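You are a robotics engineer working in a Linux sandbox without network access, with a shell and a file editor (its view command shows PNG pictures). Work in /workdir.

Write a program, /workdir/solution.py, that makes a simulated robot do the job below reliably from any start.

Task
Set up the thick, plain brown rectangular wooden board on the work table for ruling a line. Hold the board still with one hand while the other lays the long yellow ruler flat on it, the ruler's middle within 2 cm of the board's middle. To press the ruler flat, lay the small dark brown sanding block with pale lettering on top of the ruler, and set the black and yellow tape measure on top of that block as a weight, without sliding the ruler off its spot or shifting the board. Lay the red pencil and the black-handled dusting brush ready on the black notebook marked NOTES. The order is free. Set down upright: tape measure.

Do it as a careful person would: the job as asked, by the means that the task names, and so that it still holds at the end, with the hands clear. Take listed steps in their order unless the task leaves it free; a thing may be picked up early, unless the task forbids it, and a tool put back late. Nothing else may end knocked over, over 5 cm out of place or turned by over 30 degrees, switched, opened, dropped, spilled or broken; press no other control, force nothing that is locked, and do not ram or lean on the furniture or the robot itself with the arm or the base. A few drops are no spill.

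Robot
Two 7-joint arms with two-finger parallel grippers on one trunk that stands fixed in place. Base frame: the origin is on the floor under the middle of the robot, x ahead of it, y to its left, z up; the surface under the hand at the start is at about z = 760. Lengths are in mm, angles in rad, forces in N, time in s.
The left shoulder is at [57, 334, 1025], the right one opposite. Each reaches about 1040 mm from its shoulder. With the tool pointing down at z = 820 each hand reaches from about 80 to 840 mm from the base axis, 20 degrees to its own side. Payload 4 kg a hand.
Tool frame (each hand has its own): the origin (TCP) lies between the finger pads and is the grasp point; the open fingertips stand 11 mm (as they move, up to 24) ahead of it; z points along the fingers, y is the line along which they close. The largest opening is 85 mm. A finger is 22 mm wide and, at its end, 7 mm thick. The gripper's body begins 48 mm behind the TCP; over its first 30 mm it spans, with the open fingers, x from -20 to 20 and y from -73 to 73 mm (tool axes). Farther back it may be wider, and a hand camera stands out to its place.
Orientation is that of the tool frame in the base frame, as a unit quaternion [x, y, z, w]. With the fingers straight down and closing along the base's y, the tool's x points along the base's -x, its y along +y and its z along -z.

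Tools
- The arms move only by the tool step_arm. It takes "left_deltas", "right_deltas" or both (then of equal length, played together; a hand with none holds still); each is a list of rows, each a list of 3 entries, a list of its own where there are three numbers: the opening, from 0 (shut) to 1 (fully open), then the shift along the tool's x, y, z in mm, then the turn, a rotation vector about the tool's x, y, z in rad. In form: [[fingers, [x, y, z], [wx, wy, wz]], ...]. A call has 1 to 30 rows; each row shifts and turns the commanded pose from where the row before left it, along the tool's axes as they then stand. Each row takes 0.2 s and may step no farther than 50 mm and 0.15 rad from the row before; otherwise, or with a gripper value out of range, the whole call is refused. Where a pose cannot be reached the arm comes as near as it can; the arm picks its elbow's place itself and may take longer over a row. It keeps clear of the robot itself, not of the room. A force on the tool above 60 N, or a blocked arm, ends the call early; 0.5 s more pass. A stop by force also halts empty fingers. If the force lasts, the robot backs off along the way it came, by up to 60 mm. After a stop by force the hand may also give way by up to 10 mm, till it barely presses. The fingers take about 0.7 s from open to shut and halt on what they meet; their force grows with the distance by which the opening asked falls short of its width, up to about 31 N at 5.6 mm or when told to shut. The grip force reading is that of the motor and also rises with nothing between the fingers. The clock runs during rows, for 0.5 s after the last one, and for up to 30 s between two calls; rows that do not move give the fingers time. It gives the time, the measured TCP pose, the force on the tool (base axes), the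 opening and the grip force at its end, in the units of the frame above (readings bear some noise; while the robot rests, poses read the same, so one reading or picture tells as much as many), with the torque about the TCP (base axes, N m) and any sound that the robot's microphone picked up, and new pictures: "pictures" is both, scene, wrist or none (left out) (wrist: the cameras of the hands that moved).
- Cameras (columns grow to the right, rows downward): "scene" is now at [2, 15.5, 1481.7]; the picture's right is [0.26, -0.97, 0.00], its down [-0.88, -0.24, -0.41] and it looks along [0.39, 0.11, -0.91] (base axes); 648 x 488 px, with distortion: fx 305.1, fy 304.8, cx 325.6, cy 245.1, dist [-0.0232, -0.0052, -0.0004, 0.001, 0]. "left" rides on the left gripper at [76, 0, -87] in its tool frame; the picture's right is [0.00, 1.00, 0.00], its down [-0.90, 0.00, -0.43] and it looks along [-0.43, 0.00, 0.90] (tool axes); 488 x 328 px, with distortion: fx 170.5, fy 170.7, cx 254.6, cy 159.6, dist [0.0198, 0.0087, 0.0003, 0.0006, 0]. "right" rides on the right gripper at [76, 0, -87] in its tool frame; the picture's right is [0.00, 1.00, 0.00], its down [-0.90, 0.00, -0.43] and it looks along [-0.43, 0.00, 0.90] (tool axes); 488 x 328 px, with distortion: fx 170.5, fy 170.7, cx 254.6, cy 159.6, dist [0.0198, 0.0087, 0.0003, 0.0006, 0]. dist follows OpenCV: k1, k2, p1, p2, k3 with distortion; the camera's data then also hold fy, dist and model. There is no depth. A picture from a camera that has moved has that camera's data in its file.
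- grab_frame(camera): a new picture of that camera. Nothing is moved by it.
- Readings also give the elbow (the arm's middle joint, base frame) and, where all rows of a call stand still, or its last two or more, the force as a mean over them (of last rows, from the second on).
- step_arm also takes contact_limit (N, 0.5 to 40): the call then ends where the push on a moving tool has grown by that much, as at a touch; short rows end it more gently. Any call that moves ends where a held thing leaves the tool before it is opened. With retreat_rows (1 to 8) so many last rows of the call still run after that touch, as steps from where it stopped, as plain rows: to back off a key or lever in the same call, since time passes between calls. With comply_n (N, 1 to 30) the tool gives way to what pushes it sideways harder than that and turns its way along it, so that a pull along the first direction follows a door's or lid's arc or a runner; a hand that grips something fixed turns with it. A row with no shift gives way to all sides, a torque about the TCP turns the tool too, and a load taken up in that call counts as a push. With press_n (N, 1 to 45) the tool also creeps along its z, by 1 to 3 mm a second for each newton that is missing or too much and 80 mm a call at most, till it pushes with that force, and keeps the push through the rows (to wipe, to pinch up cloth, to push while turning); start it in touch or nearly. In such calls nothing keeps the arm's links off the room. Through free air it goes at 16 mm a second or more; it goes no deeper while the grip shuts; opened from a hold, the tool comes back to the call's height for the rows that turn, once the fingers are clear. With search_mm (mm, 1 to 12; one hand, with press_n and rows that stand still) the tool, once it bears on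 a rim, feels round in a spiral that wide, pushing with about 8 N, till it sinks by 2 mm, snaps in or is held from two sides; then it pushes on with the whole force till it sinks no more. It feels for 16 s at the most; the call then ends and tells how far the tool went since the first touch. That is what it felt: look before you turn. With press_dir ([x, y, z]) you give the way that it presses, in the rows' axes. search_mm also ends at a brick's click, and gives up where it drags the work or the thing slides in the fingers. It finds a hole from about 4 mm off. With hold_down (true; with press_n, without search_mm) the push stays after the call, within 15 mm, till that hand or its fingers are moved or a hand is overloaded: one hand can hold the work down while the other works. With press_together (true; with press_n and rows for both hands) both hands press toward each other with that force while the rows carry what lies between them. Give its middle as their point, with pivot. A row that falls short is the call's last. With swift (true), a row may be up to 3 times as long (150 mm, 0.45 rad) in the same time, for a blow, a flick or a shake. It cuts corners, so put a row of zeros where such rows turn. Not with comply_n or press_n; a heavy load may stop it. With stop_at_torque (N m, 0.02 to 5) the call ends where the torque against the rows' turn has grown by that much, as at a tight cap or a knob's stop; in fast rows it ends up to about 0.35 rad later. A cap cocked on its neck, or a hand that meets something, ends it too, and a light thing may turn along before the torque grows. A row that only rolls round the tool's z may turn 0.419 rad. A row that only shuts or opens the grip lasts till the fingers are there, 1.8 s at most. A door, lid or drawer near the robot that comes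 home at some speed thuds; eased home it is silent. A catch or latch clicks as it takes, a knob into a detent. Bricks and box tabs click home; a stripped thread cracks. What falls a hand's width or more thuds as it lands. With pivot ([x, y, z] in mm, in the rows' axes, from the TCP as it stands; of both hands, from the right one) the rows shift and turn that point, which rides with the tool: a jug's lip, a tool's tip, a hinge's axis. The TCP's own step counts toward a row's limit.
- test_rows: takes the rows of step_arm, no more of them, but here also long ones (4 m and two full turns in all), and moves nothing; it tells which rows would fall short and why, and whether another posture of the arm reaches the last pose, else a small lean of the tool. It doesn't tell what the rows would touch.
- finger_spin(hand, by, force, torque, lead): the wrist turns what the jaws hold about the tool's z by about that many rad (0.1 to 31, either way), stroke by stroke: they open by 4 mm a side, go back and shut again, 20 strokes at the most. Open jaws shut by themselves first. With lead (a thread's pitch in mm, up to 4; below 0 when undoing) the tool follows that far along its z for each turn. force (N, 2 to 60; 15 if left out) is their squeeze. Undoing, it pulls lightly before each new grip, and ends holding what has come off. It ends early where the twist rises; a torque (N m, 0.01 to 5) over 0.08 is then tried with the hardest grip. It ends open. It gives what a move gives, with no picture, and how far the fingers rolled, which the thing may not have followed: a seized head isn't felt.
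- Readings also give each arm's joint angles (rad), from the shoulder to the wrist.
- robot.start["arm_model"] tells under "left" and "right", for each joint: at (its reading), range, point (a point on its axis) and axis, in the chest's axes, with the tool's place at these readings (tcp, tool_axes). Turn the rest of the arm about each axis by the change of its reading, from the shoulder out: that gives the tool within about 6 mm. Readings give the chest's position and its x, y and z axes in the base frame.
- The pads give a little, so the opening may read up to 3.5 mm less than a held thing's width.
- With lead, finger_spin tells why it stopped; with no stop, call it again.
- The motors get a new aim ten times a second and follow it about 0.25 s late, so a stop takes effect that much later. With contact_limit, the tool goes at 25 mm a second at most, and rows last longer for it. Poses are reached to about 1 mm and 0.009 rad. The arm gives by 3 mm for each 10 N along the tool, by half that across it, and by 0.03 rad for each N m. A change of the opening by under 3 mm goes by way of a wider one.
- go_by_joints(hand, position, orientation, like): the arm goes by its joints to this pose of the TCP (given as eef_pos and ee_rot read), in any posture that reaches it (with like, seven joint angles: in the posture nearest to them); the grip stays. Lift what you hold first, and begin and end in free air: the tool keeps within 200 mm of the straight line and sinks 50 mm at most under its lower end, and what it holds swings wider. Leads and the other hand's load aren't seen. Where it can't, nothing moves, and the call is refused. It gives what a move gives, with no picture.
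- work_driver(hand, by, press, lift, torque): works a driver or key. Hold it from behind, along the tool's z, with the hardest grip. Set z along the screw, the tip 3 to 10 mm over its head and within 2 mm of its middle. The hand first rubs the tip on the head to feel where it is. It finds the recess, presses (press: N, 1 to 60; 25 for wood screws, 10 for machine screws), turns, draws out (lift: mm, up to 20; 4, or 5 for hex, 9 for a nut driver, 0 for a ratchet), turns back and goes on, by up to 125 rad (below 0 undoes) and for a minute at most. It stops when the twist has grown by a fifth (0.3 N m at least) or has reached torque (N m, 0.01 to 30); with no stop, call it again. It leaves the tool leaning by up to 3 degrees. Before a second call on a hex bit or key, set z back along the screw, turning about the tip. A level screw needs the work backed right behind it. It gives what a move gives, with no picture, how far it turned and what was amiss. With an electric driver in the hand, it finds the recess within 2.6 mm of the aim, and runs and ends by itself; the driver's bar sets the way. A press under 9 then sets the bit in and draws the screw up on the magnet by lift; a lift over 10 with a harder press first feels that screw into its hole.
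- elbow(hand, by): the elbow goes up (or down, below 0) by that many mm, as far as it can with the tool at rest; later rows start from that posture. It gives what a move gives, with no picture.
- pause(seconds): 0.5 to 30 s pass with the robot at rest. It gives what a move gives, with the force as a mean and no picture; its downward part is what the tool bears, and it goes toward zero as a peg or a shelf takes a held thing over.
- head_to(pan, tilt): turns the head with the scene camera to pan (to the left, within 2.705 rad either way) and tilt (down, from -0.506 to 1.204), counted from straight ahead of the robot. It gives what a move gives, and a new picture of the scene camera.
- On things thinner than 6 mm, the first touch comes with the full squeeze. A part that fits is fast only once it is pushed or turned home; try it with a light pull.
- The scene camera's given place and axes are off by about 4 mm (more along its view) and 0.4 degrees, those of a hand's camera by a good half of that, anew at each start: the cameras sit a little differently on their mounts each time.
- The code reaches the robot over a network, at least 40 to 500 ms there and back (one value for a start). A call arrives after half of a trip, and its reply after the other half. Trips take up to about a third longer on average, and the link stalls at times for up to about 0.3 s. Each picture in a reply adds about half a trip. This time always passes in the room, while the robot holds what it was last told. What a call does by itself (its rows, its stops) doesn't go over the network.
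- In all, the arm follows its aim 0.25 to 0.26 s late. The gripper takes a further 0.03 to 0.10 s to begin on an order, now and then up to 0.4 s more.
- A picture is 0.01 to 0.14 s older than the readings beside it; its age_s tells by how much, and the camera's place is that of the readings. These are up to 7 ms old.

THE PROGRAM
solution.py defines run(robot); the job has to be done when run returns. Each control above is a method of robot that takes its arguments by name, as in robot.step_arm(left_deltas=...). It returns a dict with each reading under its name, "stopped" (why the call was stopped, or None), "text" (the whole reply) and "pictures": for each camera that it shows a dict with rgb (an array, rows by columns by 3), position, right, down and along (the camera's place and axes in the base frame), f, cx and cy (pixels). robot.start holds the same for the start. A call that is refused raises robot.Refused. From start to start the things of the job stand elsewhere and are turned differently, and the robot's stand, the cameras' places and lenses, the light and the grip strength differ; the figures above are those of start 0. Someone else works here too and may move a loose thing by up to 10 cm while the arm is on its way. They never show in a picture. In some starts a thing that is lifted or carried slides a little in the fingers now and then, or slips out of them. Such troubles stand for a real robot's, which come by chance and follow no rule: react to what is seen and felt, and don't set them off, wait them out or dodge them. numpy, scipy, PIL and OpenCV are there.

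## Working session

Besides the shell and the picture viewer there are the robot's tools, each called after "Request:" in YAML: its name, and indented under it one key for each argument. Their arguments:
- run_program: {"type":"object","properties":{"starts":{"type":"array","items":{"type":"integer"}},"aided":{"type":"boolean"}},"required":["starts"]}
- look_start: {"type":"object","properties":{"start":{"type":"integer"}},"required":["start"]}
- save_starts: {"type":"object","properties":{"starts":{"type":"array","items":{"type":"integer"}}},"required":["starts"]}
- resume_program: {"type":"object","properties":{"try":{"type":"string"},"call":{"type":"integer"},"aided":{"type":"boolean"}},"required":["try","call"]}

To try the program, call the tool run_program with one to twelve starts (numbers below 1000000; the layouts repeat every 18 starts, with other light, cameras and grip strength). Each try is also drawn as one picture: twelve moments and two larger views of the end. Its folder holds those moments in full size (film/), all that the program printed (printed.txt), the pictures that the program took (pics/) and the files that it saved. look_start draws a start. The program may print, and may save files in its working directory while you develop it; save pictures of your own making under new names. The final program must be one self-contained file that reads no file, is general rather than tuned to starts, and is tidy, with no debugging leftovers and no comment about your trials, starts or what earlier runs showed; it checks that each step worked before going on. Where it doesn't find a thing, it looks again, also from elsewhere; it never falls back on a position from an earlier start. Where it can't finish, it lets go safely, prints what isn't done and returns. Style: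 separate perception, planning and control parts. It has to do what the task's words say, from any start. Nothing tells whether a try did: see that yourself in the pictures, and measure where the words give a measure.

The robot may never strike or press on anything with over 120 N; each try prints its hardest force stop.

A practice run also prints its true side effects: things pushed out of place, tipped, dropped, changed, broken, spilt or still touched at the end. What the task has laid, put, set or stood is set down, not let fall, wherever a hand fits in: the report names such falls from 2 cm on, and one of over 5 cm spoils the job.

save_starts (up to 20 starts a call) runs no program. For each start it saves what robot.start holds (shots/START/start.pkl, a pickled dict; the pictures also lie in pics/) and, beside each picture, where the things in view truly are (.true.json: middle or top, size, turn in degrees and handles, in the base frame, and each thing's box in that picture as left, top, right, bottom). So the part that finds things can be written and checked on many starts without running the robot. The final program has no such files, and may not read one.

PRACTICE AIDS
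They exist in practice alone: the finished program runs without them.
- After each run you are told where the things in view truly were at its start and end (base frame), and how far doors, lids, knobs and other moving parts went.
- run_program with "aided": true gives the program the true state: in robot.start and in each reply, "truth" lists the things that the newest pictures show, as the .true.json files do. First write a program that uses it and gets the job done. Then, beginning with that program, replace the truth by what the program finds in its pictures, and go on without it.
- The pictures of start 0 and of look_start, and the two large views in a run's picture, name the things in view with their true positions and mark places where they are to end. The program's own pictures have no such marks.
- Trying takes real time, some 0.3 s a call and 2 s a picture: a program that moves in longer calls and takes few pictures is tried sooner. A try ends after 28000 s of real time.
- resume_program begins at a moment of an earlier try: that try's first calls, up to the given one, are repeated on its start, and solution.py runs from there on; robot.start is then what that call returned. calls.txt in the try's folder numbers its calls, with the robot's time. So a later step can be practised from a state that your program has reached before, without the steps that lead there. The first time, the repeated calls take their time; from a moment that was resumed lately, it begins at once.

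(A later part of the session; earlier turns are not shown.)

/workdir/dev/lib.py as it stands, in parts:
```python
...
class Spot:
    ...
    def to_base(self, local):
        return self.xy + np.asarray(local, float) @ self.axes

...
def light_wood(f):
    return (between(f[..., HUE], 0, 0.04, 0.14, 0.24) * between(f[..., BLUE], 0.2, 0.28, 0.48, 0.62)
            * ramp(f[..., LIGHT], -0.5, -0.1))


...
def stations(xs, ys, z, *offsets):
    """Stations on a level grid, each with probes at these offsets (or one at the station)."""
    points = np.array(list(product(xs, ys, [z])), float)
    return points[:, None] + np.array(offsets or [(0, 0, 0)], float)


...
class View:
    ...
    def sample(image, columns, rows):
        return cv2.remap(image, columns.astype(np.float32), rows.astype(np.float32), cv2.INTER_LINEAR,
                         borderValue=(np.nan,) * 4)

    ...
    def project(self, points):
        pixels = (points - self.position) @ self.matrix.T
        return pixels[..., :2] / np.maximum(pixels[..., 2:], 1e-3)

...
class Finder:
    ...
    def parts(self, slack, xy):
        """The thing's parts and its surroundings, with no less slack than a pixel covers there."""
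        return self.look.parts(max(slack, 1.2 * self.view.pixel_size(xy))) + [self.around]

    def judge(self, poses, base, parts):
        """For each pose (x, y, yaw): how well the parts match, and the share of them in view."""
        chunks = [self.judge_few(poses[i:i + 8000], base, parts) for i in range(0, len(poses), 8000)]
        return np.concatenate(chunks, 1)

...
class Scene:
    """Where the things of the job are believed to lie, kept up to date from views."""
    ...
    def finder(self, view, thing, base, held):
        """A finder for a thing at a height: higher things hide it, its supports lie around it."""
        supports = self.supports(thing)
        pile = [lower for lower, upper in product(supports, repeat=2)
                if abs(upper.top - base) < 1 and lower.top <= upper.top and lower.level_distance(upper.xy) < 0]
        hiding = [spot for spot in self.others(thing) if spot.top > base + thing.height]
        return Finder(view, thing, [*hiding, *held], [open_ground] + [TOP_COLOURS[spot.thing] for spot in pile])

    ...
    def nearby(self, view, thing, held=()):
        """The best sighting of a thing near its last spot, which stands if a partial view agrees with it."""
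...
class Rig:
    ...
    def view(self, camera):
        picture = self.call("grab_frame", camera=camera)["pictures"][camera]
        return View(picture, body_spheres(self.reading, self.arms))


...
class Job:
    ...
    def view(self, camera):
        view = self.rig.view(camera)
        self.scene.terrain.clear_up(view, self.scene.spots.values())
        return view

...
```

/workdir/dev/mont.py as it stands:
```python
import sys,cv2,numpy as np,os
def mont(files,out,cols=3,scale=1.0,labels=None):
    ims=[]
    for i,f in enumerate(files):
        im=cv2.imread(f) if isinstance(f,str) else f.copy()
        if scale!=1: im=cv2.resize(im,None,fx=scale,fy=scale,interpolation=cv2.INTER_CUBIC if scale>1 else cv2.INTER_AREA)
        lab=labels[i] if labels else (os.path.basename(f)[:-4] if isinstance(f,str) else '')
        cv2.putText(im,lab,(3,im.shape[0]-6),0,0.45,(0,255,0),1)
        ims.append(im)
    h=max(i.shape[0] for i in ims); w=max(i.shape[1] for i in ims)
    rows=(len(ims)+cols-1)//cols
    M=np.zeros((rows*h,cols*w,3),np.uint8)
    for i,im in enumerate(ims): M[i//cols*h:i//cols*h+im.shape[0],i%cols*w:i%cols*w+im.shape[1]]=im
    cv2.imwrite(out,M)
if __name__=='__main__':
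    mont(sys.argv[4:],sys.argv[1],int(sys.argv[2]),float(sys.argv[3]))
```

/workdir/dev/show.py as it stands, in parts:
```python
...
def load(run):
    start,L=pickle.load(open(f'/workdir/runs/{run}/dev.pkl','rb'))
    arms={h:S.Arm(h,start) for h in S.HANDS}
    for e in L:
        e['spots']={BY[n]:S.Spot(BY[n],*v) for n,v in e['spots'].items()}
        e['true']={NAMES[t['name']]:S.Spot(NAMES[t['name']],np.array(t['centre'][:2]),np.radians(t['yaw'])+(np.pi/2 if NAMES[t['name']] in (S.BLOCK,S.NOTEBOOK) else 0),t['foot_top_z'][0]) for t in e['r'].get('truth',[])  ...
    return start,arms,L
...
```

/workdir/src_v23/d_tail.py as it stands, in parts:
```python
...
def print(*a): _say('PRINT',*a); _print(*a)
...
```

Request:
run_program:
  starts: [209,210,211,212,213,214,215,202,205,208]
  aided: true

```text
start 209: the program ran to its end; ended at 239 s after 114 calls; force stops 0; side effects: none; picture: runs/032_start209/film.png
truly, at the start (base frame, mm): ruler middle [427.0, 482.0, 761.0], turned -90.0 degrees; mahogany blank middle [309.0, 38.0, 775.0], turned -1.0 degrees; sanding block middle [785.0, -380.0, 766.0], turned -86.0 degrees; tape measure middle [369.0, 193.0, 793.0], turned 30.0 degrees; pencil middle [217.0, -165.0, 764.0], turned 94.0 degrees; notebook middle [370.0, -250.0, 766.0], turned -164.0 degrees; dusting brush middle [647.0, 57.0, 771.0], turned -15.0 degrees; oil spray button middle [660.0, -250.0, 877.0], slid to -0.0 (shut 0.0, open 5.0); microfibre cloth middle [591.0, -194.0, 778.0], its own corners [[521.0, -135.0, 793.0], [537.0, -267.0, 763.0], [678.0, -209.0, 777.0], [642.0, -143.0, 786.0]], 43% lying open; fretboard oil bottle middle [660.0, -250.0, 813.0], turned 175.0 degrees; parts box lid middle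 [710.0, -238.0, 783.0], turned -84.0 degrees; small parts box middle [710.0, -238.0, 770.0], turned -84.0 degrees; file case lid middle [621.0, -62.0, 763.0], turned to 180.0 degrees (shut 0.0, open 180.0); wax block middle [738.0, -265.0, 770.0], turned -90.0 degrees; long hex key middle [635.0, 233.0, 766.0], turned -67.0 degrees; wrench case lid middle [620.0, 257.0, 765.0], turned to 180.0 degrees (shut 0.0, open 180.0)
truly, at the end (base frame, mm): ruler middle [309.0, 37.0, 791.0], turned 180.0 degrees; mahogany blank middle [309.0, 38.0, 775.0], turned -1.0 degrees; sanding block middle [311.0, 37.0, 799.0], turned -90.0 degrees; tape measure middle [307.0, 41.0, 839.0], turned 0.0 degrees; pencil middle [339.0, -264.0, 777.0], turned 106.0 degrees; notebook middle [370.0, -250.0, 766.0], turned -164.0 degrees; dusting brush middle [393.0, -247.0, 784.0], turned -73.0 degrees; bench tuner middle [510.0, 875.0, 777.0], turned -82.0 degrees
truly, parts that move: oil spray button slides from 0 (shut) to 5 (open) mm: -0 at the start, -0 to -0 on the way, -0 at the end; file case lid turns from 0 (shut) to 180 (open) degrees: 180 at the start, 180 to 180 on the way, 180 at the end; wrench case lid turns from 0 (shut) to 180 (open) degrees: 180 at the start, 180 to 180 on the way, 180 at the end; winder chuck turns from 0 (shut) to 360 (open) degrees: -0 at the start, -0 to -0 on the way, -0 at the end; sanitiser lid turns from 0 (shut) to 100 (open) degrees: -0 at the start, -0 to -0 on the way, -0 at the end; sanitiser start button slides from 0 (shut) to 1 (open) mm: -0 at the start, -0 to -0 on the way, -0 at the end; winder trigger slides from 0 (shut) to 4 (open) mm: -0 at the start, -0 to -0 on the way, -0 at the end; sixth tuning peg turns from 0 (shut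) to 360 (open) degrees: 0 at the start, 0 to 0 on the way, 0 at the end
Setback: the sanding block has moved.
Done.

start 210: the program ran to its end; ended at 356 s after 137 calls; force stops 0; side effects: none; picture: runs/032_start210/film.png
truly, at the start (base frame, mm): ruler middle [297.0, 269.0, 761.0], turned -90.0 degrees; mahogany blank middle [416.0, 136.0, 775.0], turned 78.0 degrees; sanding block middle [885.0, -330.0, 766.0], turned -86.0 degrees; tape measure middle [361.0, 355.0, 793.0], turned -68.0 degrees; pencil middle [296.0, -44.0, 764.0], turned -102.0 degrees; notebook middle [466.0, -194.0, 766.0], turned -111.0 degrees; dusting brush middle [747.0, 107.0, 771.0], turned -15.0 degrees; oil spray button middle [761.0, -200.0, 877.0], slid to -0.0 (shut 0.0, open 5.0); microfibre cloth middle [691.0, -144.0, 778.0], its own corners [[621.0, -85.0, 793.0], [637.0, -217.0, 763.0], [779.0, -158.0, 777.0], [742.0, -93.0, 786.0]], 43% lying open; fretboard oil bottle middle [761.0, -200.0, 813.0], turned 175.0 degrees; long hex key middle [735.0, 283.0, 766.0], turned -67.0 degrees; wrench case lid middle [720.0, 307.0, 765.0], turned to 180.0 degrees (shut 0.0, open 180.0); guitar pick middle [719.0, 314.0, 764.0], turned -85.0 degrees; long hex bit middle [775.0, 280.0, 783.0], turned -90.0 degrees; long hex bit middle [783.0, 280.0, 783.0], turned -90.0 degrees; long hex bit middle [791.0, 280.0, 783.0], turned -90.0 degrees
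truly, at the end (base frame, mm): ruler middle [417.0, 134.0, 791.0], turned -102.0 degrees; mahogany blank middle [416.0, 136.0, 775.0], turned 78.0 degrees; sanding block middle [417.0, 138.0, 799.0], turned -12.0 degrees; tape measure middle [418.0, 141.0, 839.0], turned -102.0 degrees; pencil middle [467.0, -169.0, 777.0], turned -22.0 degrees; notebook middle [466.0, -194.0, 766.0], turned -111.0 degrees; dusting brush middle [461.0, -224.0, 784.0], turned -22.0 degrees
truly, parts that move: oil spray button slides from 0 (shut) to 5 (open) mm: -0 at the start, -0 to -0 on the way, -0 at the end; wrench case lid turns from 0 (shut) to 180 (open) degrees: 180 at the start, 180 to 180 on the way, 180 at the end; file case lid turns from 0 (shut) to 180 (open) degrees: 180 at the start, 180 to 180 on the way, 180 at the end; sanitiser lid turns from 0 (shut) to 100 (open) degrees: -0 at the start, -0 to -0 on the way, -0 at the end; winder chuck turns from 0 (shut) to 360 (open) degrees: -0 at the start, -0 to -0 on the way, -0 at the end; winder trigger slides from 0 (shut) to 4 (open) mm: -0 at the start, -0 to -0 on the way, -0 at the end; sixth tuning peg turns from 0 (shut) to 360 (open) degrees: 0 at the start, 0 to 0 on the way, 0 at the end; fifth tuning peg turns from 0 (shut) to 360 (open) degrees: 0 at the start, 0 to 0 on the way, 0 at the end
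Done.

start 211: the program ran to its end; ended at 294 s after 144 calls; force stops 0; side effects: none; picture: runs/032_start211/film.png
truly, at the start (base frame, mm): ruler middle [438.0, 380.0, 761.0], turned -90.0 degrees; mahogany blank middle [414.0, 67.0, 775.0], turned 153.0 degrees; sanding block middle [885.0, -330.0, 766.0], turned -86.0 degrees; tape measure middle [310.0, 242.0, 793.0], turned -59.0 degrees; pencil middle [350.0, -141.0, 764.0], turned 90.0 degrees; notebook middle [473.0, -196.0, 766.0], turned -180.0 degrees; dusting brush middle [747.0, 107.0, 771.0], turned -15.0 degrees; oil spray button middle [760.0, -200.0, 877.0], slid to -0.0 (shut 0.0, open 5.0); microfibre cloth middle [691.0, -144.0, 778.0], its own corners [[621.0, -85.0, 793.0], [637.0, -217.0, 763.0], [778.0, -159.0, 777.0], [742.0, -93.0, 786.0]], 43% lying open; fretboard oil bottle middle [760.0, -200.0, 813.0], turned 175.0 degrees; long hex key middle [735.0, 283.0, 766.0], turned -67.0 degrees; file case lid middle [721.0, -12.0, 763.0], turned to 180.0 degrees (shut 0.0, open 180.0); wrench case lid middle [720.0, 307.0, 765.0], turned to 180.0 degrees (shut 0.0, open 180.0); guitar pick middle [719.0, 313.0, 764.0], turned -85.0 degrees; long hex bit middle [775.0, 280.0, 783.0], turned -90.0 degrees; nut file middle [764.0, -17.0, 766.0], turned -89.0 degrees
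truly, at the end (base frame, mm): ruler middle [415.0, 63.0, 791.0], turned -27.0 degrees; mahogany blank middle [414.0, 67.0, 775.0], turned 153.0 degrees; sanding block middle [415.0, 61.0, 799.0], turned -117.0 degrees; tape measure middle [411.0, 63.0, 839.0], turned -26.0 degrees; pencil middle [449.0, -196.0, 777.0], turned 90.0 degrees; notebook middle [473.0, -196.0, 766.0], turned -180.0 degrees; dusting brush middle [497.0, -201.0, 784.0], turned -90.0 degrees
truly, parts that move: oil spray button slides from 0 (shut) to 5 (open) mm: -0 at the start, -0 to -0 on the way, -0 at the end; file case lid turns from 0 (shut) to 180 (open) degrees: 180 at the start, 180 to 180 on the way, 180 at the end; wrench case lid turns from 0 (shut) to 180 (open) degrees: 180 at the start, 180 to 180 on the way, 180 at the end; sanitiser lid turns from 0 (shut) to 100 (open) degrees: -0 at the start, -0 to -0 on the way, -0 at the end; winder chuck turns from 0 (shut) to 360 (open) degrees: -0 at the start, -0 to -0 on the way, -0 at the end; sanitiser start button slides from 0 (shut) to 1 (open) mm: -0 at the start, -0 to -0 on the way, -0 at the end; sixth tuning peg turns from 0 (shut) to 360 (open) degrees: 0 at the start, 0 to 0 on the way, 0 at the end; first tuning peg turns from 0 (shut) to 360 (open) degrees: 0 at the start, 0 to 0 on the way, 0 at the end
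Setback: the pencil has moved.
Setback: the pencil slipped out of the fingers.
Setback: the board is not where it was.
Done.

start 212: the program ran to its end; ended at 288 s after 136 calls; force stops 0; side effects: none; picture: runs/032_start212/film.png
truly, at the start (base frame, mm): ruler middle [430.0, 577.0, 761.0], turned -90.0 degrees; mahogany blank middle [380.0, 80.0, 775.0], turned -90.0 degrees; sanding block middle [835.0, -330.0, 766.0], turned -86.0 degrees; tape measure middle [416.0, 261.0, 793.0], turned -180.0 degrees; pencil middle [267.0, 153.0, 764.0], turned -99.0 degrees; notebook middle [365.0, -170.0, 766.0], turned 39.0 degrees; dusting brush middle [697.0, 107.0, 771.0], turned -15.0 degrees; oil spray button middle [710.0, -200.0, 877.0], slid to -0.0 (shut 0.0, open 5.0); microfibre cloth middle [641.0, -144.0, 778.0], its own corners [[571.0, -85.0, 793.0], [587.0, -217.0, 763.0], [728.0, -159.0, 777.0], [692.0, -93.0, 786.0]], 43% lying open; fretboard oil bottle middle [710.0, -200.0, 813.0], turned 175.0 degrees; long hex key middle [685.0, 283.0, 766.0], turned -67.0 degrees; wrench case lid middle [670.0, 307.0, 765.0], turned to 180.0 degrees (shut 0.0, open 180.0); guitar pick middle [669.0, 313.0, 764.0], turned -85.0 degrees; long hex bit middle [725.0, 280.0, 783.0], turned -90.0 degrees; long hex bit middle [733.0, 280.0, 783.0], turned -90.0 degrees; long hex bit middle [741.0, 280.0, 783.0], turned -90.0 degrees
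truly, at the end (base frame, mm): ruler middle [375.0, 79.0, 791.0], turned -89.0 degrees; mahogany blank middle [380.0, 80.0, 775.0], turned -90.0 degrees; sanding block middle [373.0, 79.0, 799.0], turned 1.0 degrees; tape measure middle [372.0, 81.0, 839.0], turned 91.0 degrees; pencil middle [393.0, -148.0, 777.0], turned -51.0 degrees; notebook middle [365.0, -170.0, 766.0], turned 39.0 degrees; dusting brush middle [353.0, -188.0, 784.0], turned -51.0 degrees
truly, parts that move: oil spray button slides from 0 (shut) to 5 (open) mm: -0 at the start, -0 to -0 on the way, -0 at the end; wrench case lid turns from 0 (shut) to 180 (open) degrees: 180 at the start, 180 to 180 on the way, 180 at the end; file case lid turns from 0 (shut) to 180 (open) degrees: 180 at the start, 180 to 180 on the way, 180 at the end; winder chuck turns from 0 (shut) to 360 (open) degrees: -0 at the start, -0 to -0 on the way, -0 at the end; sanitiser lid turns from 0 (shut) to 100 (open) degrees: -0 at the start, -0 to -0 on the way, -0 at the end; sanitiser start button slides from 0 (shut) to 1 (open) mm: -0 at the start, -0 to -0 on the way, -0 at the end; sixth tuning peg turns from 0 (shut) to 360 (open) degrees: 0 at the start, 0 to 0 on the way, 0 at the end; fifth tuning peg turns from 0 (shut) to 360 (open) degrees: 0 at the start, 0 to 0 on the way, 0 at the end
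Setback: the sanding block slipped out of the fingers.
Done.

start 213: the program ran to its end; ended at 274 s after 120 calls; force stops 0; side effects: none; picture: runs/032_start213/film.png
truly, at the start (base frame, mm): ruler middle [316.0, 375.0, 761.0], turned -90.0 degrees; mahogany blank middle [377.0, 90.0, 775.0], turned 149.0 degrees; sanding block middle [885.0, -330.0, 766.0], turned -86.0 degrees; tape measure middle [428.0, 314.0, 793.0], turned -171.0 degrees; pencil middle [420.0, -60.0, 764.0], turned 0.0 degrees; notebook middle [451.0, -203.0, 766.0], turned -105.0 degrees; dusting brush middle [747.0, 107.0, 771.0], turned -15.0 degrees; oil spray button middle [760.0, -200.0, 877.0], slid to -0.0 (shut 0.0, open 5.0); microfibre cloth middle [691.0, -144.0, 778.0], its own corners [[621.0, -85.0, 793.0], [637.0, -217.0, 763.0], [778.0, -159.0, 777.0], [742.0, -93.0, 786.0]], 43% lying open; wrench case lid middle [720.0, 307.0, 765.0], turned to 180.0 degrees (shut 0.0, open 180.0); long hex key middle [735.0, 283.0, 766.0], turned -67.0 degrees; guitar pick middle [719.0, 313.0, 764.0], turned -85.0 degrees; fretboard oil bottle middle [760.0, -200.0, 813.0], turned 175.0 degrees; sanitiser lid middle [704.0, 424.0, 781.0], turned to -0.0 degrees (shut 0.0, open 100.0); long hex bit middle [775.0, 280.0, 783.0], turned -90.0 degrees; long hex bit middle [783.0, 280.0, 783.0], turned -90.0 degrees
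truly, at the end (base frame, mm): ruler middle [391.0, 36.0, 791.0], turned -31.0 degrees; mahogany blank middle [393.0, 37.0, 775.0], turned 149.0 degrees; sanding block middle [389.0, 34.0, 799.0], turned -120.0 degrees; tape measure middle [393.0, 37.0, 839.0], turned 150.0 degrees; pencil middle [442.0, -229.0, 777.0], turned -14.0 degrees; notebook middle [451.0, -203.0, 766.0], turned -105.0 degrees; dusting brush middle [464.0, -178.0, 784.0], turned -14.0 degrees
truly, parts that move: oil spray button slides from 0 (shut) to 5 (open) mm: -0 at the start, -0 to -0 on the way, -0 at the end; wrench case lid turns from 0 (shut) to 180 (open) degrees: 180 at the start, 180 to 180 on the way, 180 at the end; sanitiser lid turns from 0 (shut) to 100 (open) degrees: -0 at the start, -0 to -0 on the way, -0 at the end; winder chuck turns from 0 (shut) to 360 (open) degrees: -0 at the start, -0 to -0 on the way, -0 at the end; file case lid turns from 0 (shut) to 180 (open) degrees: 180 at the start, 180 to 180 on the way, 180 at the end; sixth tuning peg turns from 0 (shut) to 360 (open) degrees: 0 at the start, 0 to 0 on the way, 0 at the end; fourth tuning peg turns from 0 (shut) to 360 (open) degrees: 0 at the start, 0 to 0 on the way, 0 at the end; fifth tuning peg turns from 0 (shut) to 360 (open) degrees: 0 at the start, 0 to 0 on the way, 0 at the end
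Setback: the board has moved.
Done.

start 214: the program ran to its end; ended at 256 s after 129 calls; force stops 0; side effects: none; picture: runs/032_start214/film.png
truly, at the start (base frame, mm): ruler middle [278.0, 337.0, 761.0], turned -90.0 degrees; mahogany blank middle [380.0, 130.0, 775.0], turned -90.0 degrees; sanding block middle [835.0, -280.0, 766.0], turned -86.0 degrees; tape measure middle [373.0, 286.0, 793.0], turned -83.0 degrees; pencil middle [360.0, -3.0, 764.0], turned -177.0 degrees; notebook middle [442.0, -152.0, 766.0], turned 82.0 degrees; dusting brush middle [697.0, 157.0, 771.0], turned -15.0 degrees; oil spray button middle [711.0, -150.0, 877.0], slid to -0.0 (shut 0.0, open 5.0); microfibre cloth middle [641.0, -94.0, 778.0], its own corners [[571.0, -35.0, 793.0], [587.0, -167.0, 763.0], [729.0, -108.0, 777.0], [692.0, -43.0, 786.0]], 43% lying open; fretboard oil bottle middle [711.0, -150.0, 813.0], turned 175.0 degrees; parts box lid middle [760.0, -138.0, 783.0], turned -84.0 degrees; small parts box middle [760.0, -138.0, 770.0], turned -84.0 degrees; wrench case lid middle [670.0, 357.0, 765.0], turned to 180.0 degrees (shut 0.0, open 180.0); long hex key middle [685.0, 333.0, 766.0], turned -67.0 degrees; guitar pick middle [669.0, 364.0, 764.0], turned -85.0 degrees; file case lid middle [671.0, 38.0, 763.0], turned to 180.0 degrees (shut 0.0, open 180.0)
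truly, at the end (base frame, mm): ruler middle [380.0, 133.0, 791.0], turned -89.0 degrees; mahogany blank middle [380.0, 130.0, 775.0], turned -90.0 degrees; sanding block middle [379.0, 135.0, 799.0], turned 0.0 degrees; tape measure middle [376.0, 139.0, 839.0], turned -90.0 degrees; pencil middle [445.0, -177.0, 777.0], turned 172.0 degrees; notebook middle [442.0, -152.0, 766.0], turned 82.0 degrees; dusting brush middle [451.0, -120.0, 784.0], turned -8.0 degrees
truly, parts that move: oil spray button slides from 0 (shut) to 5 (open) mm: -0 at the start, -0 to -0 on the way, -0 at the end; wrench case lid turns from 0 (shut) to 180 (open) degrees: 180 at the start, 180 to 180 on the way, 180 at the end; file case lid turns from 0 (shut) to 180 (open) degrees: 180 at the start, 180 to 180 on the way, 180 at the end; sanitiser lid turns from 0 (shut) to 100 (open) degrees: -0 at the start, -0 to -0 on the way, -0 at the end; winder chuck turns from 0 (shut) to 360 (open) degrees: -0 at the start, -0 to -0 on the way, -0 at the end; winder trigger slides from 0 (shut) to 4 (open) mm: -0 at the start, -0 to -0 on the way, -0 at the end; sanitiser start button slides from 0 (shut) to 1 (open) mm: -0 at the start, -0 to -0 on the way, -0 at the end; sixth tuning peg turns from 0 (shut) to 360 (open) degrees: 0 at the start, 0 to 0 on the way, 0 at the end
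Setback: the sanding block has moved.
Done.

start 215: the program ran to its end; ended at 314 s after 137 calls; force stops 0; side effects: none; picture: runs/032_start215/film.png
truly, at the start (base frame, mm): ruler middle [259.0, 567.0, 761.0], turned -90.0 degrees; mahogany blank middle [258.0, 194.0, 775.0], turned 77.0 degrees; sanding block middle [785.0, -330.0, 766.0], turned -86.0 degrees; tape measure middle [347.0, 408.0, 793.0], turned -54.0 degrees; pencil middle [245.0, 39.0, 764.0], turned -170.0 degrees; notebook middle [274.0, -187.0, 766.0], turned -79.0 degrees; dusting brush middle [647.0, 107.0, 771.0], turned -15.0 degrees; wrench case lid middle [620.0, 307.0, 765.0], turned to 180.0 degrees (shut 0.0, open 180.0); guitar pick middle [619.0, 314.0, 764.0], turned -85.0 degrees; long hex key middle [635.0, 283.0, 766.0], turned -67.0 degrees; oil spray button middle [661.0, -200.0, 877.0], slid to -0.0 (shut 0.0, open 5.0); sanitiser lid middle [603.0, 424.0, 781.0], turned to -0.0 degrees (shut 0.0, open 100.0); long hex bit middle [675.0, 280.0, 783.0], turned -90.0 degrees; long hex bit middle [683.0, 280.0, 783.0], turned -90.0 degrees; sanitiser start button middle [632.0, 426.0, 787.0], slid to -0.0 (shut 0.0, open 1.0); long hex bit middle [691.0, 280.0, 783.0], turned -90.0 degrees
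truly, at the end (base frame, mm): ruler middle [259.0, 197.0, 791.0], turned -103.0 degrees; mahogany blank middle [258.0, 194.0, 775.0], turned 77.0 degrees; sanding block middle [259.0, 194.0, 799.0], turned -13.0 degrees; tape measure middle [258.0, 198.0, 839.0], turned -96.0 degrees; pencil middle [270.0, -158.0, 777.0], turned -169.0 degrees; notebook middle [274.0, -187.0, 766.0], turned -80.0 degrees; dusting brush middle [289.0, -212.0, 784.0], turned 10.0 degrees; bench tuner middle [510.0, 925.0, 777.0], turned -82.0 degrees
truly, parts that move: wrench case lid turns from 0 (shut) to 180 (open) degrees: 180 at the start, 180 to 180 on the way, 180 at the end; oil spray button slides from 0 (shut) to 5 (open) mm: -0 at the start, -0 to -0 on the way, -0 at the end; sanitiser lid turns from 0 (shut) to 100 (open) degrees: -0 at the start, -0 to -0 on the way, -0 at the end; sanitiser start button slides from 0 (shut) to 1 (open) mm: -0 at the start, -0 to -0 on the way, -0 at the end; winder chuck turns from 0 (shut) to 360 (open) degrees: -0 at the start, -0 to -0 on the way, -0 at the end; file case lid turns from 0 (shut) to 180 (open) degrees: 180 at the start, 180 to 180 on the way, 180 at the end; winder trigger slides from 0 (shut) to 4 (open) mm: -0 at the start, -0 to -0 on the way, -0 at the end; capo lever turns from 0 (shut) to 30 (open) degrees: -0 at the start, -0 to -0 on the way, -0 at the end
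Done.

start 202: the program ran to its end; ended at 280 s after 122 calls; force stops 0; side effects: none; picture: runs/032_start202/film.png
truly, at the start (base frame, mm): ruler middle [289.0, 564.0, 761.0], turned -90.0 degrees; mahogany blank middle [269.0, 179.0, 775.0], turned 7.0 degrees; sanding block middle [785.0, -280.0, 766.0], turned -86.0 degrees; tape measure middle [395.0, 425.0, 793.0], turned -5.0 degrees; pencil middle [381.0, -37.0, 764.0], turned 94.0 degrees; notebook middle [258.0, -150.0, 766.0], turned 13.0 degrees; dusting brush middle [647.0, 157.0, 771.0], turned -15.0 degrees; oil spray button middle [661.0, -150.0, 877.0], slid to -0.0 (shut 0.0, open 5.0); long hex key middle [635.0, 333.0, 766.0], turned -67.0 degrees; wrench case lid middle [620.0, 357.0, 765.0], turned to 180.0 degrees (shut 0.0, open 180.0); long hex bit middle [675.0, 330.0, 783.0], turned -90.0 degrees; guitar pick middle [619.0, 364.0, 764.0], turned -85.0 degrees; long hex bit middle [683.0, 330.0, 783.0], turned -90.0 degrees; long hex bit middle [691.0, 330.0, 783.0], turned -90.0 degrees; microfibre cloth middle [591.0, -94.0, 778.0], its own corners [[521.0, -35.0, 793.0], [537.0, -167.0, 763.0], [679.0, -108.0, 777.0], [642.0, -43.0, 786.0]], 43% lying open; fretboard oil bottle middle [661.0, -150.0, 813.0], turned 175.0 degrees
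truly, at the end (base frame, mm): ruler middle [270.0, 178.0, 791.0], turned -173.0 degrees; mahogany blank middle [269.0, 179.0, 775.0], turned 7.0 degrees; sanding block middle [262.0, 176.0, 799.0], turned -83.0 degrees; tape measure middle [267.0, 174.0, 839.0], turned 6.0 degrees; pencil middle [238.0, -158.0, 777.0], turned 103.0 degrees; notebook middle [258.0, -150.0, 766.0], turned 13.0 degrees; dusting brush middle [287.0, -149.0, 784.0], turned -77.0 degrees; winder chuck middle [604.0, 546.0, 785.0], turned to -0.0 degrees (shut 0.0, open 360.0); grey table runner middle [587.0, 520.0, 761.0], turned -93.0 degrees
truly, parts that move: oil spray button slides from 0 (shut) to 5 (open) mm: -0 at the start, -0 to -0 on the way, -0 at the end; wrench case lid turns from 0 (shut) to 180 (open) degrees: 180 at the start, 180 to 180 on the way, 180 at the end; sanitiser lid turns from 0 (shut) to 100 (open) degrees: -0 at the start, -0 to -0 on the way, -0 at the end; winder chuck turns from 0 (shut) to 360 (open) degrees: -0 at the start, -0 to -0 on the way, -0 at the end; sanitiser start button slides from 0 (shut) to 1 (open) mm: -0 at the start, -0 to -0 on the way, -0 at the end; file case lid turns from 0 (shut) to 180 (open) degrees: 180 at the start, 180 to 180 on the way, 180 at the end; winder trigger slides from 0 (shut) to 4 (open) mm: -0 at the start, -0 to -0 on the way, -0 at the end; sixth tuning peg turns from 0 (shut) to 360 (open) degrees: 0 at the start, 0 to 0 on the way, 0 at the end
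Done.

start 205: the program ran to its end; ended at 252 s after 119 calls; force stops 0; side effects: none; picture: runs/032_start205/film.png
truly, at the start (base frame, mm): ruler middle [283.0, 403.0, 761.0], turned -90.0 degrees; mahogany blank middle [330.0, 80.0, 775.0], turned -90.0 degrees; sanding block middle [785.0, -330.0, 766.0], turned -86.0 degrees; tape measure middle [389.0, 353.0, 793.0], turned -156.0 degrees; pencil middle [224.0, -57.0, 764.0], turned 98.0 degrees; notebook middle [370.0, -192.0, 766.0], turned 88.0 degrees; dusting brush middle [647.0, 107.0, 771.0], turned -15.0 degrees; oil spray button middle [661.0, -200.0, 877.0], slid to -0.0 (shut 0.0, open 5.0); fretboard oil bottle middle [661.0, -200.0, 813.0], turned 175.0 degrees; microfibre cloth middle [591.0, -144.0, 778.0], its own corners [[521.0, -85.0, 793.0], [537.0, -217.0, 763.0], [679.0, -158.0, 777.0], [642.0, -93.0, 786.0]], 43% lying open; parts box lid middle [710.0, -188.0, 783.0], turned -84.0 degrees; wrench case lid middle [620.0, 307.0, 765.0], turned to 180.0 degrees (shut 0.0, open 180.0); long hex key middle [635.0, 283.0, 766.0], turned -67.0 degrees; guitar pick middle [619.0, 314.0, 764.0], turned -85.0 degrees; small parts box middle [710.0, -188.0, 770.0], turned -84.0 degrees; long hex bit middle [675.0, 280.0, 783.0], turned -90.0 degrees
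truly, at the end (base frame, mm): ruler middle [330.0, 79.0, 791.0], turned -88.0 degrees; mahogany blank middle [330.0, 80.0, 775.0], turned -90.0 degrees; sanding block middle [329.0, 78.0, 799.0], turned 1.0 degrees; tape measure middle [329.0, 83.0, 839.0], turned -89.0 degrees; pencil middle [374.0, -158.0, 777.0], turned 178.0 degrees; notebook middle [370.0, -192.0, 766.0], turned 88.0 degrees; dusting brush middle [376.0, -215.0, 784.0], turned -2.0 degrees; bench tuner middle [510.0, 925.0, 777.0], turned -82.0 degrees
truly, parts that move: oil spray button slides from 0 (shut) to 5 (open) mm: -0 at the start, -0 to -0 on the way, -0 at the end; wrench case lid turns from 0 (shut) to 180 (open) degrees: 180 at the start, 180 to 180 on the way, 180 at the end; winder chuck turns from 0 (shut) to 360 (open) degrees: -0 at the start, -0 to -0 on the way, -0 at the end; sanitiser lid turns from 0 (shut) to 100 (open) degrees: -0 at the start, -0 to -0 on the way, -0 at the end; file case lid turns from 0 (shut) to 180 (open) degrees: 180 at the start, 180 to 180 on the way, 180 at the end; sanitiser start button slides from 0 (shut) to 1 (open) mm: -0 at the start, -0 to -0 on the way, -0 at the end; winder trigger slides from 0 (shut) to 4 (open) mm: -0 at the start, -0 to -0 on the way, -0 at the end; sixth tuning peg turns from 0 (shut) to 360 (open) degrees: 0 at the start, 0 to 0 on the way, 0 at the end
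Done.

start 208: the program ran to its end; ended at 669 s after 299 calls; force stops 0; side effects: none; picture: runs/032_start208/film.png
truly, at the start (base frame, mm): ruler middle [309.0, 332.0, 761.0], turned -90.0 degrees; mahogany blank middle [385.0, 44.0, 775.0], turned 81.0 degrees; sanding block middle [885.0, -430.0, 766.0], turned -86.0 degrees; tape measure middle [439.0, 317.0, 793.0], turned -107.0 degrees; pencil middle [299.0, -206.0, 764.0], turned -94.0 degrees; notebook middle [490.0, -216.0, 766.0], turned 33.0 degrees; dusting brush middle [747.0, 7.0, 771.0], turned -15.0 degrees; long hex key middle [735.0, 183.0, 766.0], turned -67.0 degrees; wrench case lid middle [720.0, 207.0, 765.0], turned to 180.0 degrees (shut 0.0, open 180.0); guitar pick middle [719.0, 213.0, 764.0], turned -85.0 degrees; long hex bit middle [775.0, 180.0, 783.0], turned -90.0 degrees; oil spray button middle [760.0, -300.0, 877.0], slid to -0.0 (shut 0.0, open 5.0); long hex bit middle [783.0, 180.0, 783.0], turned -90.0 degrees; long hex bit middle [791.0, 180.0, 783.0], turned -90.0 degrees; microfibre cloth middle [691.0, -244.0, 778.0], its own corners [[621.0, -185.0, 793.0], [637.0, -317.0, 763.0], [778.0, -259.0, 777.0], [742.0, -193.0, 786.0]], 43% lying open; sanitiser lid middle [704.0, 324.0, 781.0], turned to -0.0 degrees (shut 0.0, open 100.0)
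truly, at the end (base frame, mm): ruler middle [392.0, 42.0, 791.0], turned -99.0 degrees; mahogany blank middle [385.0, 44.0, 775.0], turned 81.0 degrees; sanding block middle [394.0, 38.0, 799.0], turned -10.0 degrees; tape measure middle [397.0, 44.0, 839.0], turned 81.0 degrees; pencil middle [470.0, -219.0, 777.0], turned -57.0 degrees; notebook middle [490.0, -216.0, 766.0], turned 33.0 degrees; dusting brush middle [516.0, -202.0, 784.0], turned -58.0 degrees
truly, parts that move: wrench case lid turns from 0 (shut) to 180 (open) degrees: 180 at the start, 180 to 180 on the way, 180 at the end; oil spray button slides from 0 (shut) to 5 (open) mm: -0 at the start, -0 to -0 on the way, -0 at the end; sanitiser lid turns from 0 (shut) to 100 (open) degrees: -0 at the start, -0 to -0 on the way, -0 at the end; winder chuck turns from 0 (shut) to 360 (open) degrees: -0 at the start, -0 to -0 on the way, -0 at the end; file case lid turns from 0 (shut) to 180 (open) degrees: 180 at the start, 180 to 180 on the way, 180 at the end; sanitiser start button slides from 0 (shut) to 1 (open) mm: -0 at the start, -0 to -0 on the way, -0 at the end; winder trigger slides from 0 (shut) to 4 (open) mm: -0 at the start, -0 to -0 on the way, -0 at the end; sixth tuning peg turns from 0 (shut) to 360 (open) degrees: 0 at the start, 0 to 0 on the way, 0 at the end
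Setback: the ruler has moved.
Setback: the board is not where it was.
Setback: the board is not where it was.
Setback: the board is not where it was.
Setback: the board is not where it was.
Setback: the board is not where it was.
Setback: the board is not where it was.
Setback: the board is not where it was.
Setback: the ruler slipped out of the fingers.
Setback: the ruler slipped out of the fingers.
Setback: the sanding block slipped out of the fingers.
Done.
```

```bash
cd /workdir; grep -n -B4 -A7 "board is not where" runs/032_start208/log.txt | cut -c1-175 | head -48; echo; grep -B4 -A4 "board is not where" runs/032_start211/log.txt | cut -c1-175; grep -B4 "block has moved" runs/032_start209/log.txt runs/032_start214/log.txt -h | cut -c1-175
```

```text
60-[ 166.0 #62] touch right -0.5 [ 0.77  1.1   0.   -0.   -0.  ]
61-[ 168.3 #63] bearing 9.8
62-[ 172.0 #65] pic 15 left
63-[ 172.0 #65]   near board [386.  43.] 81 z760 sc 0.71 seen 0.93 fit 0.74 ERR [-0.9 -1.2] -0 dz 0 tilt 0
64:[ 172.0 #65] PRINT Setback: the board is not where it was.
65-[ 177.8 #67] FIND board
66-[ 180.4 #69] pic 16 right
67-[ 180.4 #69]   near board [389.  45.] 81 z760 sc 0.97 seen 0.96 fit 1.00 ERR [ 1.4 -3.7] -0 dz 0 tilt 0
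68-[ 188.1 #70] PLAN ruler 1.6 left [ 3.14  0.4   0.   20.  ] to [389.  45.] 81 790.0 hold [424.97 -44.57 816.37   2.62   0.3    0.  ]
69-[ 193.0 #72] pic 17 right
70-[ 193.0 #72]   near board [389.  44.] 81 z760 sc 0.99 seen 1.00 fit 0.99 ERR [ 0.4 -4.3] 0 dz 0 tilt 0
71-[ 200.2 #75] touch right -0.5 [ 1.03  0.23  0.    0.   -0.  ]
72-[ 202.5 #76] bearing 10.4
73-[ 206.8 #78] pic 18 left
74-[ 206.8 #78]   near board [386.  42.] 81 z760 sc 0.71 seen 0.93 fit 0.73 ERR [-2.  -1.5] 0 dz 0 tilt 0
75:[ 206.8 #78] PRINT Setback: the board is not where it was.
76-[ 212.7 #80] FIND board
77-[ 215.2 #82] pic 19 right
78-[ 215.2 #82]   near board [390.  45.] 81 z760 sc 0.99 seen 1.00 fit 0.99 ERR [ 1.3 -4.4] 0 dz 0 tilt 0
79-[ 223.0 #83] PLAN ruler 1.6 left [ 3.14  0.4   0.   20.  ] to [390.  45.] 81 790.0 hold [425.7  -44.7  816.37   2.62   0.3    0.  ]
80-[ 227.7 #85] pic 20 right
81-[ 227.7 #85]   near board [389.  44.] 81 z760 sc 0.98 seen 1.00 fit 0.98 ERR [ 0.7 -4.1] 0 dz 0 tilt 0
82-[ 234.9 #88] touch right -0.2 [-0.01  0.43 -0.    0.    0.  ]
83-[ 237.2 #89] bearing 8.8
84-[ 240.8 #91] pic 21 left
85-[ 240.8 #91]   near board [386.  43.] 80 z760 sc 0.71 seen 0.93 fit 0.74 ERR [-0.6 -0.7] -1 dz 0 tilt 0
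86:[ 240.8 #91] PRINT Setback: the board is not where it was.
87-[ 247.1 #93] FIND board
88-[ 249.6 #95] pic 22 right
89-[ 249.6 #95]   near board [389.  45.] 81 z760 sc 0.98 seen 0.98 fit 1.00 ERR [ 1.4 -4.1] -0 dz 0 tilt 0
90-[ 257.0 #96] DEV right [-0.15 -1.9  -8.1   0.    0.01 -0.01] [-1.86  0.71 -1.56  1.57  0.7   1.57 -0.7 ]
91-[ 257.0 #96] PLAN ruler 1.6 left [ 3.14  0.4   0.   20.  ] to [389.  45.] 81 790.0 hold [425.34 -44.59 816.37   2.62   0.3    0.  ]
92-[ 261.8 #98] pic 23 right
93-[ 261.8 #98]   near board [389.  43.] 81 z760 sc 0.99 seen 1.00 fit 0.99 ERR [ 0.1 -4. ] 0 dz 0 tilt 0
94-[ 269.1 #101] touch right -0.7 [-0.02  0.1   0.01 -0.    0.  ]
95-[ 271.4 #102] bearing 9.0
96-[ 275.6 #104] pic 24 left
97-[ 275.6 #104]   near board [386.  42.] 81 z760 sc 0.70 seen 0.92 fit 0.73 ERR [-1.7 -1.1] -0 dz 0 tilt 0
98:[ 275.6 #104] PRINT Setback: the board is not where it was.
99-[ 282.2 #106] FIND board
100-[ 284.8 #108] pic 25 right
101-[ 284.8 #108]   near board [389.  45.] 81 z760 sc 0.97 seen 0.98 fit 0.99 ERR [ 1.4 -4.1] 0 dz 0 tilt 0
102-[ 292.5 #109] PLAN ruler 1.6 left [ 3.14  0.4   0.   20.  ] to [389.  45.] 81 790.0 hold [425.46 -44.54 816.37   2.62   0.3    0.  ]
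103-[ 297.4 #111] pic 26 right
104-[ 297.4 #111]   near board [389.  44.] 81 z760 sc 0.99 seen 1.00 fit 0.99 ERR [ 0.3 -4.2] 0 dz 0 tilt 0
105-[ 304.5 #114] touch right -0.2 [ 0.95  0.64 -0.   -0.   -0.  ]
106-[ 306.9 #115] bearing 10.3
107-[ 310.5 #117] pic 27 left

[ 117.7 #58]   near dustin [ 495. -201.] 270 z773 sc 0.99 seen 1.00 fit 0.99 ERR [ 0.2 -1.8] -0 dz 3 tilt 1
[ 128.0 #59] PLAN ruler 2.3 left [0.   0.24 0.   0.  ] to [420.  70.] 153 790.0 hold [319.62  62.83 814.84   5.24   0.     0.45]
[ 133.8 #61] pic 15 right
[ 133.8 #61]   near board [415.  67.] 153 z760 sc 0.75 seen 1.00 fit 0.75 ERR [-1.4 -0.3] -0 dz 0 tilt 0
[ 133.8 #61] PRINT Setback: the board is not where it was.
[ 133.8 #61] FIND board
[ 136.2 #63] pic 16 right
[ 136.2 #63]   near board [414.  66.] 153 z760 sc 0.75 seen 1.00 fit 0.75 ERR [-0.7  0.7] -0 dz 0 tilt 0
[ 144.0 #66] pic 17 scene
[ 166.0 #67] pic 14 right
[ 166.0 #67]   near sandin [ 783. -378.] 4 z760 sc 0.82 seen 1.00 fit 0.82 ERR [-1.5  1.7] 0 dz 0 tilt 0
[ 167.9 #69] pic 15 right
[ 167.9 #69]   near sandin [ 841. -390.] 6 z760 sc 0.81 seen 0.92 fit 0.86 ERR [-7.7  3.8] 1 dz 0 tilt 0
[ 167.9 #69] PRINT Setback: the sanding block has moved.
--
[ 179.1 #80] pic 17 right
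[ 179.1 #80]   near sandin [ 835. -278.] 3 z760 sc 0.91 seen 1.00 fit 0.91 ERR [0.6 1.8] -1 dz 0 tilt 0
[ 180.8 #82] pic 18 right
[ 180.8 #82]   near sandin [ 781. -279.] 4 z760 sc 0.82 seen 0.71 fit 1.05 ERR [1.8 2. ] -2 dz 0 tilt 0
[ 180.8 #82] PRINT Setback: the sanding block has moved.
```

```bash
cd /workdir && cat > /tmp/b.py <<'E'
import sys; sys.path[:0]=['/workdir/dev']
import lib as S, show, numpy as np, cv2
from mont import mont
np.set_printoptions(suppress=True,precision=2,linewidth=200)
ims=[]
for a in sys.argv[1:]:
    run,i=a.split(':'); start,arms,L=show.load(run); e=L[int(i)]; v=show.view(e,arms)
    sc=S.Scene(); sc.spots=dict(e['spots']); b=sc.nearby(v,S.BOARD).spot; f=sc.finder(v,S.BOARD,b.base,())
    print(a,np.array([f.judge(np.array([[*b.xy,b.yaw]]),b.base,[q])[0,0] for q in f.parts(2.5,b.xy)]))
    q=S.stations(np.linspace(-80,80,3),[-40,40],30)[:,0]; u=v.project(np.column_stack([b.to_base(q[:,:2]),q[:,2]+b.base]))
    print(v.sample(v.features,u[None,:,0],u[None,:,1])[0].T)
    ims+=[e['r']['pictures'][e['camera']]['rgb'][...,::-1].copy(),cv2.cvtColor(np.uint8(np.nan_to_num(S.light_wood(v.features),nan=.3)*255),cv2.COLOR_GRAY2BGR)]
mont(ims,'/workdir/view/a.png',2,1)
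E
python3 /tmp/b.py 032_start208:15 032_start211:15; cat runs/0[23]*/log.txt | grep "near board" | awk '{for(i=1;i<=NF;i++) if($i=="fit") print substr($(i+1),1,3)}' | sort | uniq -c
```

```text
032_start208:15 [0.9  0.91 0.77 0.22 0.51 1.   0.94]
[[  nan -0.01  0.39  0.21  0.49  0.34]
 [  nan  0.56  0.61  0.58  0.62  0.58]
 [  nan  0.32  0.36  0.35  0.37  0.33]
 [  nan  0.03  0.06  0.03  0.07  0.04]]
032_start211:15 [0.96 0.99 0.81 0.35 0.5  0.91 0.91]
[[0.44 0.39 0.39 0.27 0.12 0.11]
 [0.64 0.63 0.63 0.61 0.61 0.58]
 [0.41 0.4  0.41 0.41 0.39 0.36]
 [0.08 0.07 0.06 0.03 0.05 0.03]]
      2 0.6
     27 0.7
     54 0.8
    189 0.9
     92 1.0
     27 1.1
```

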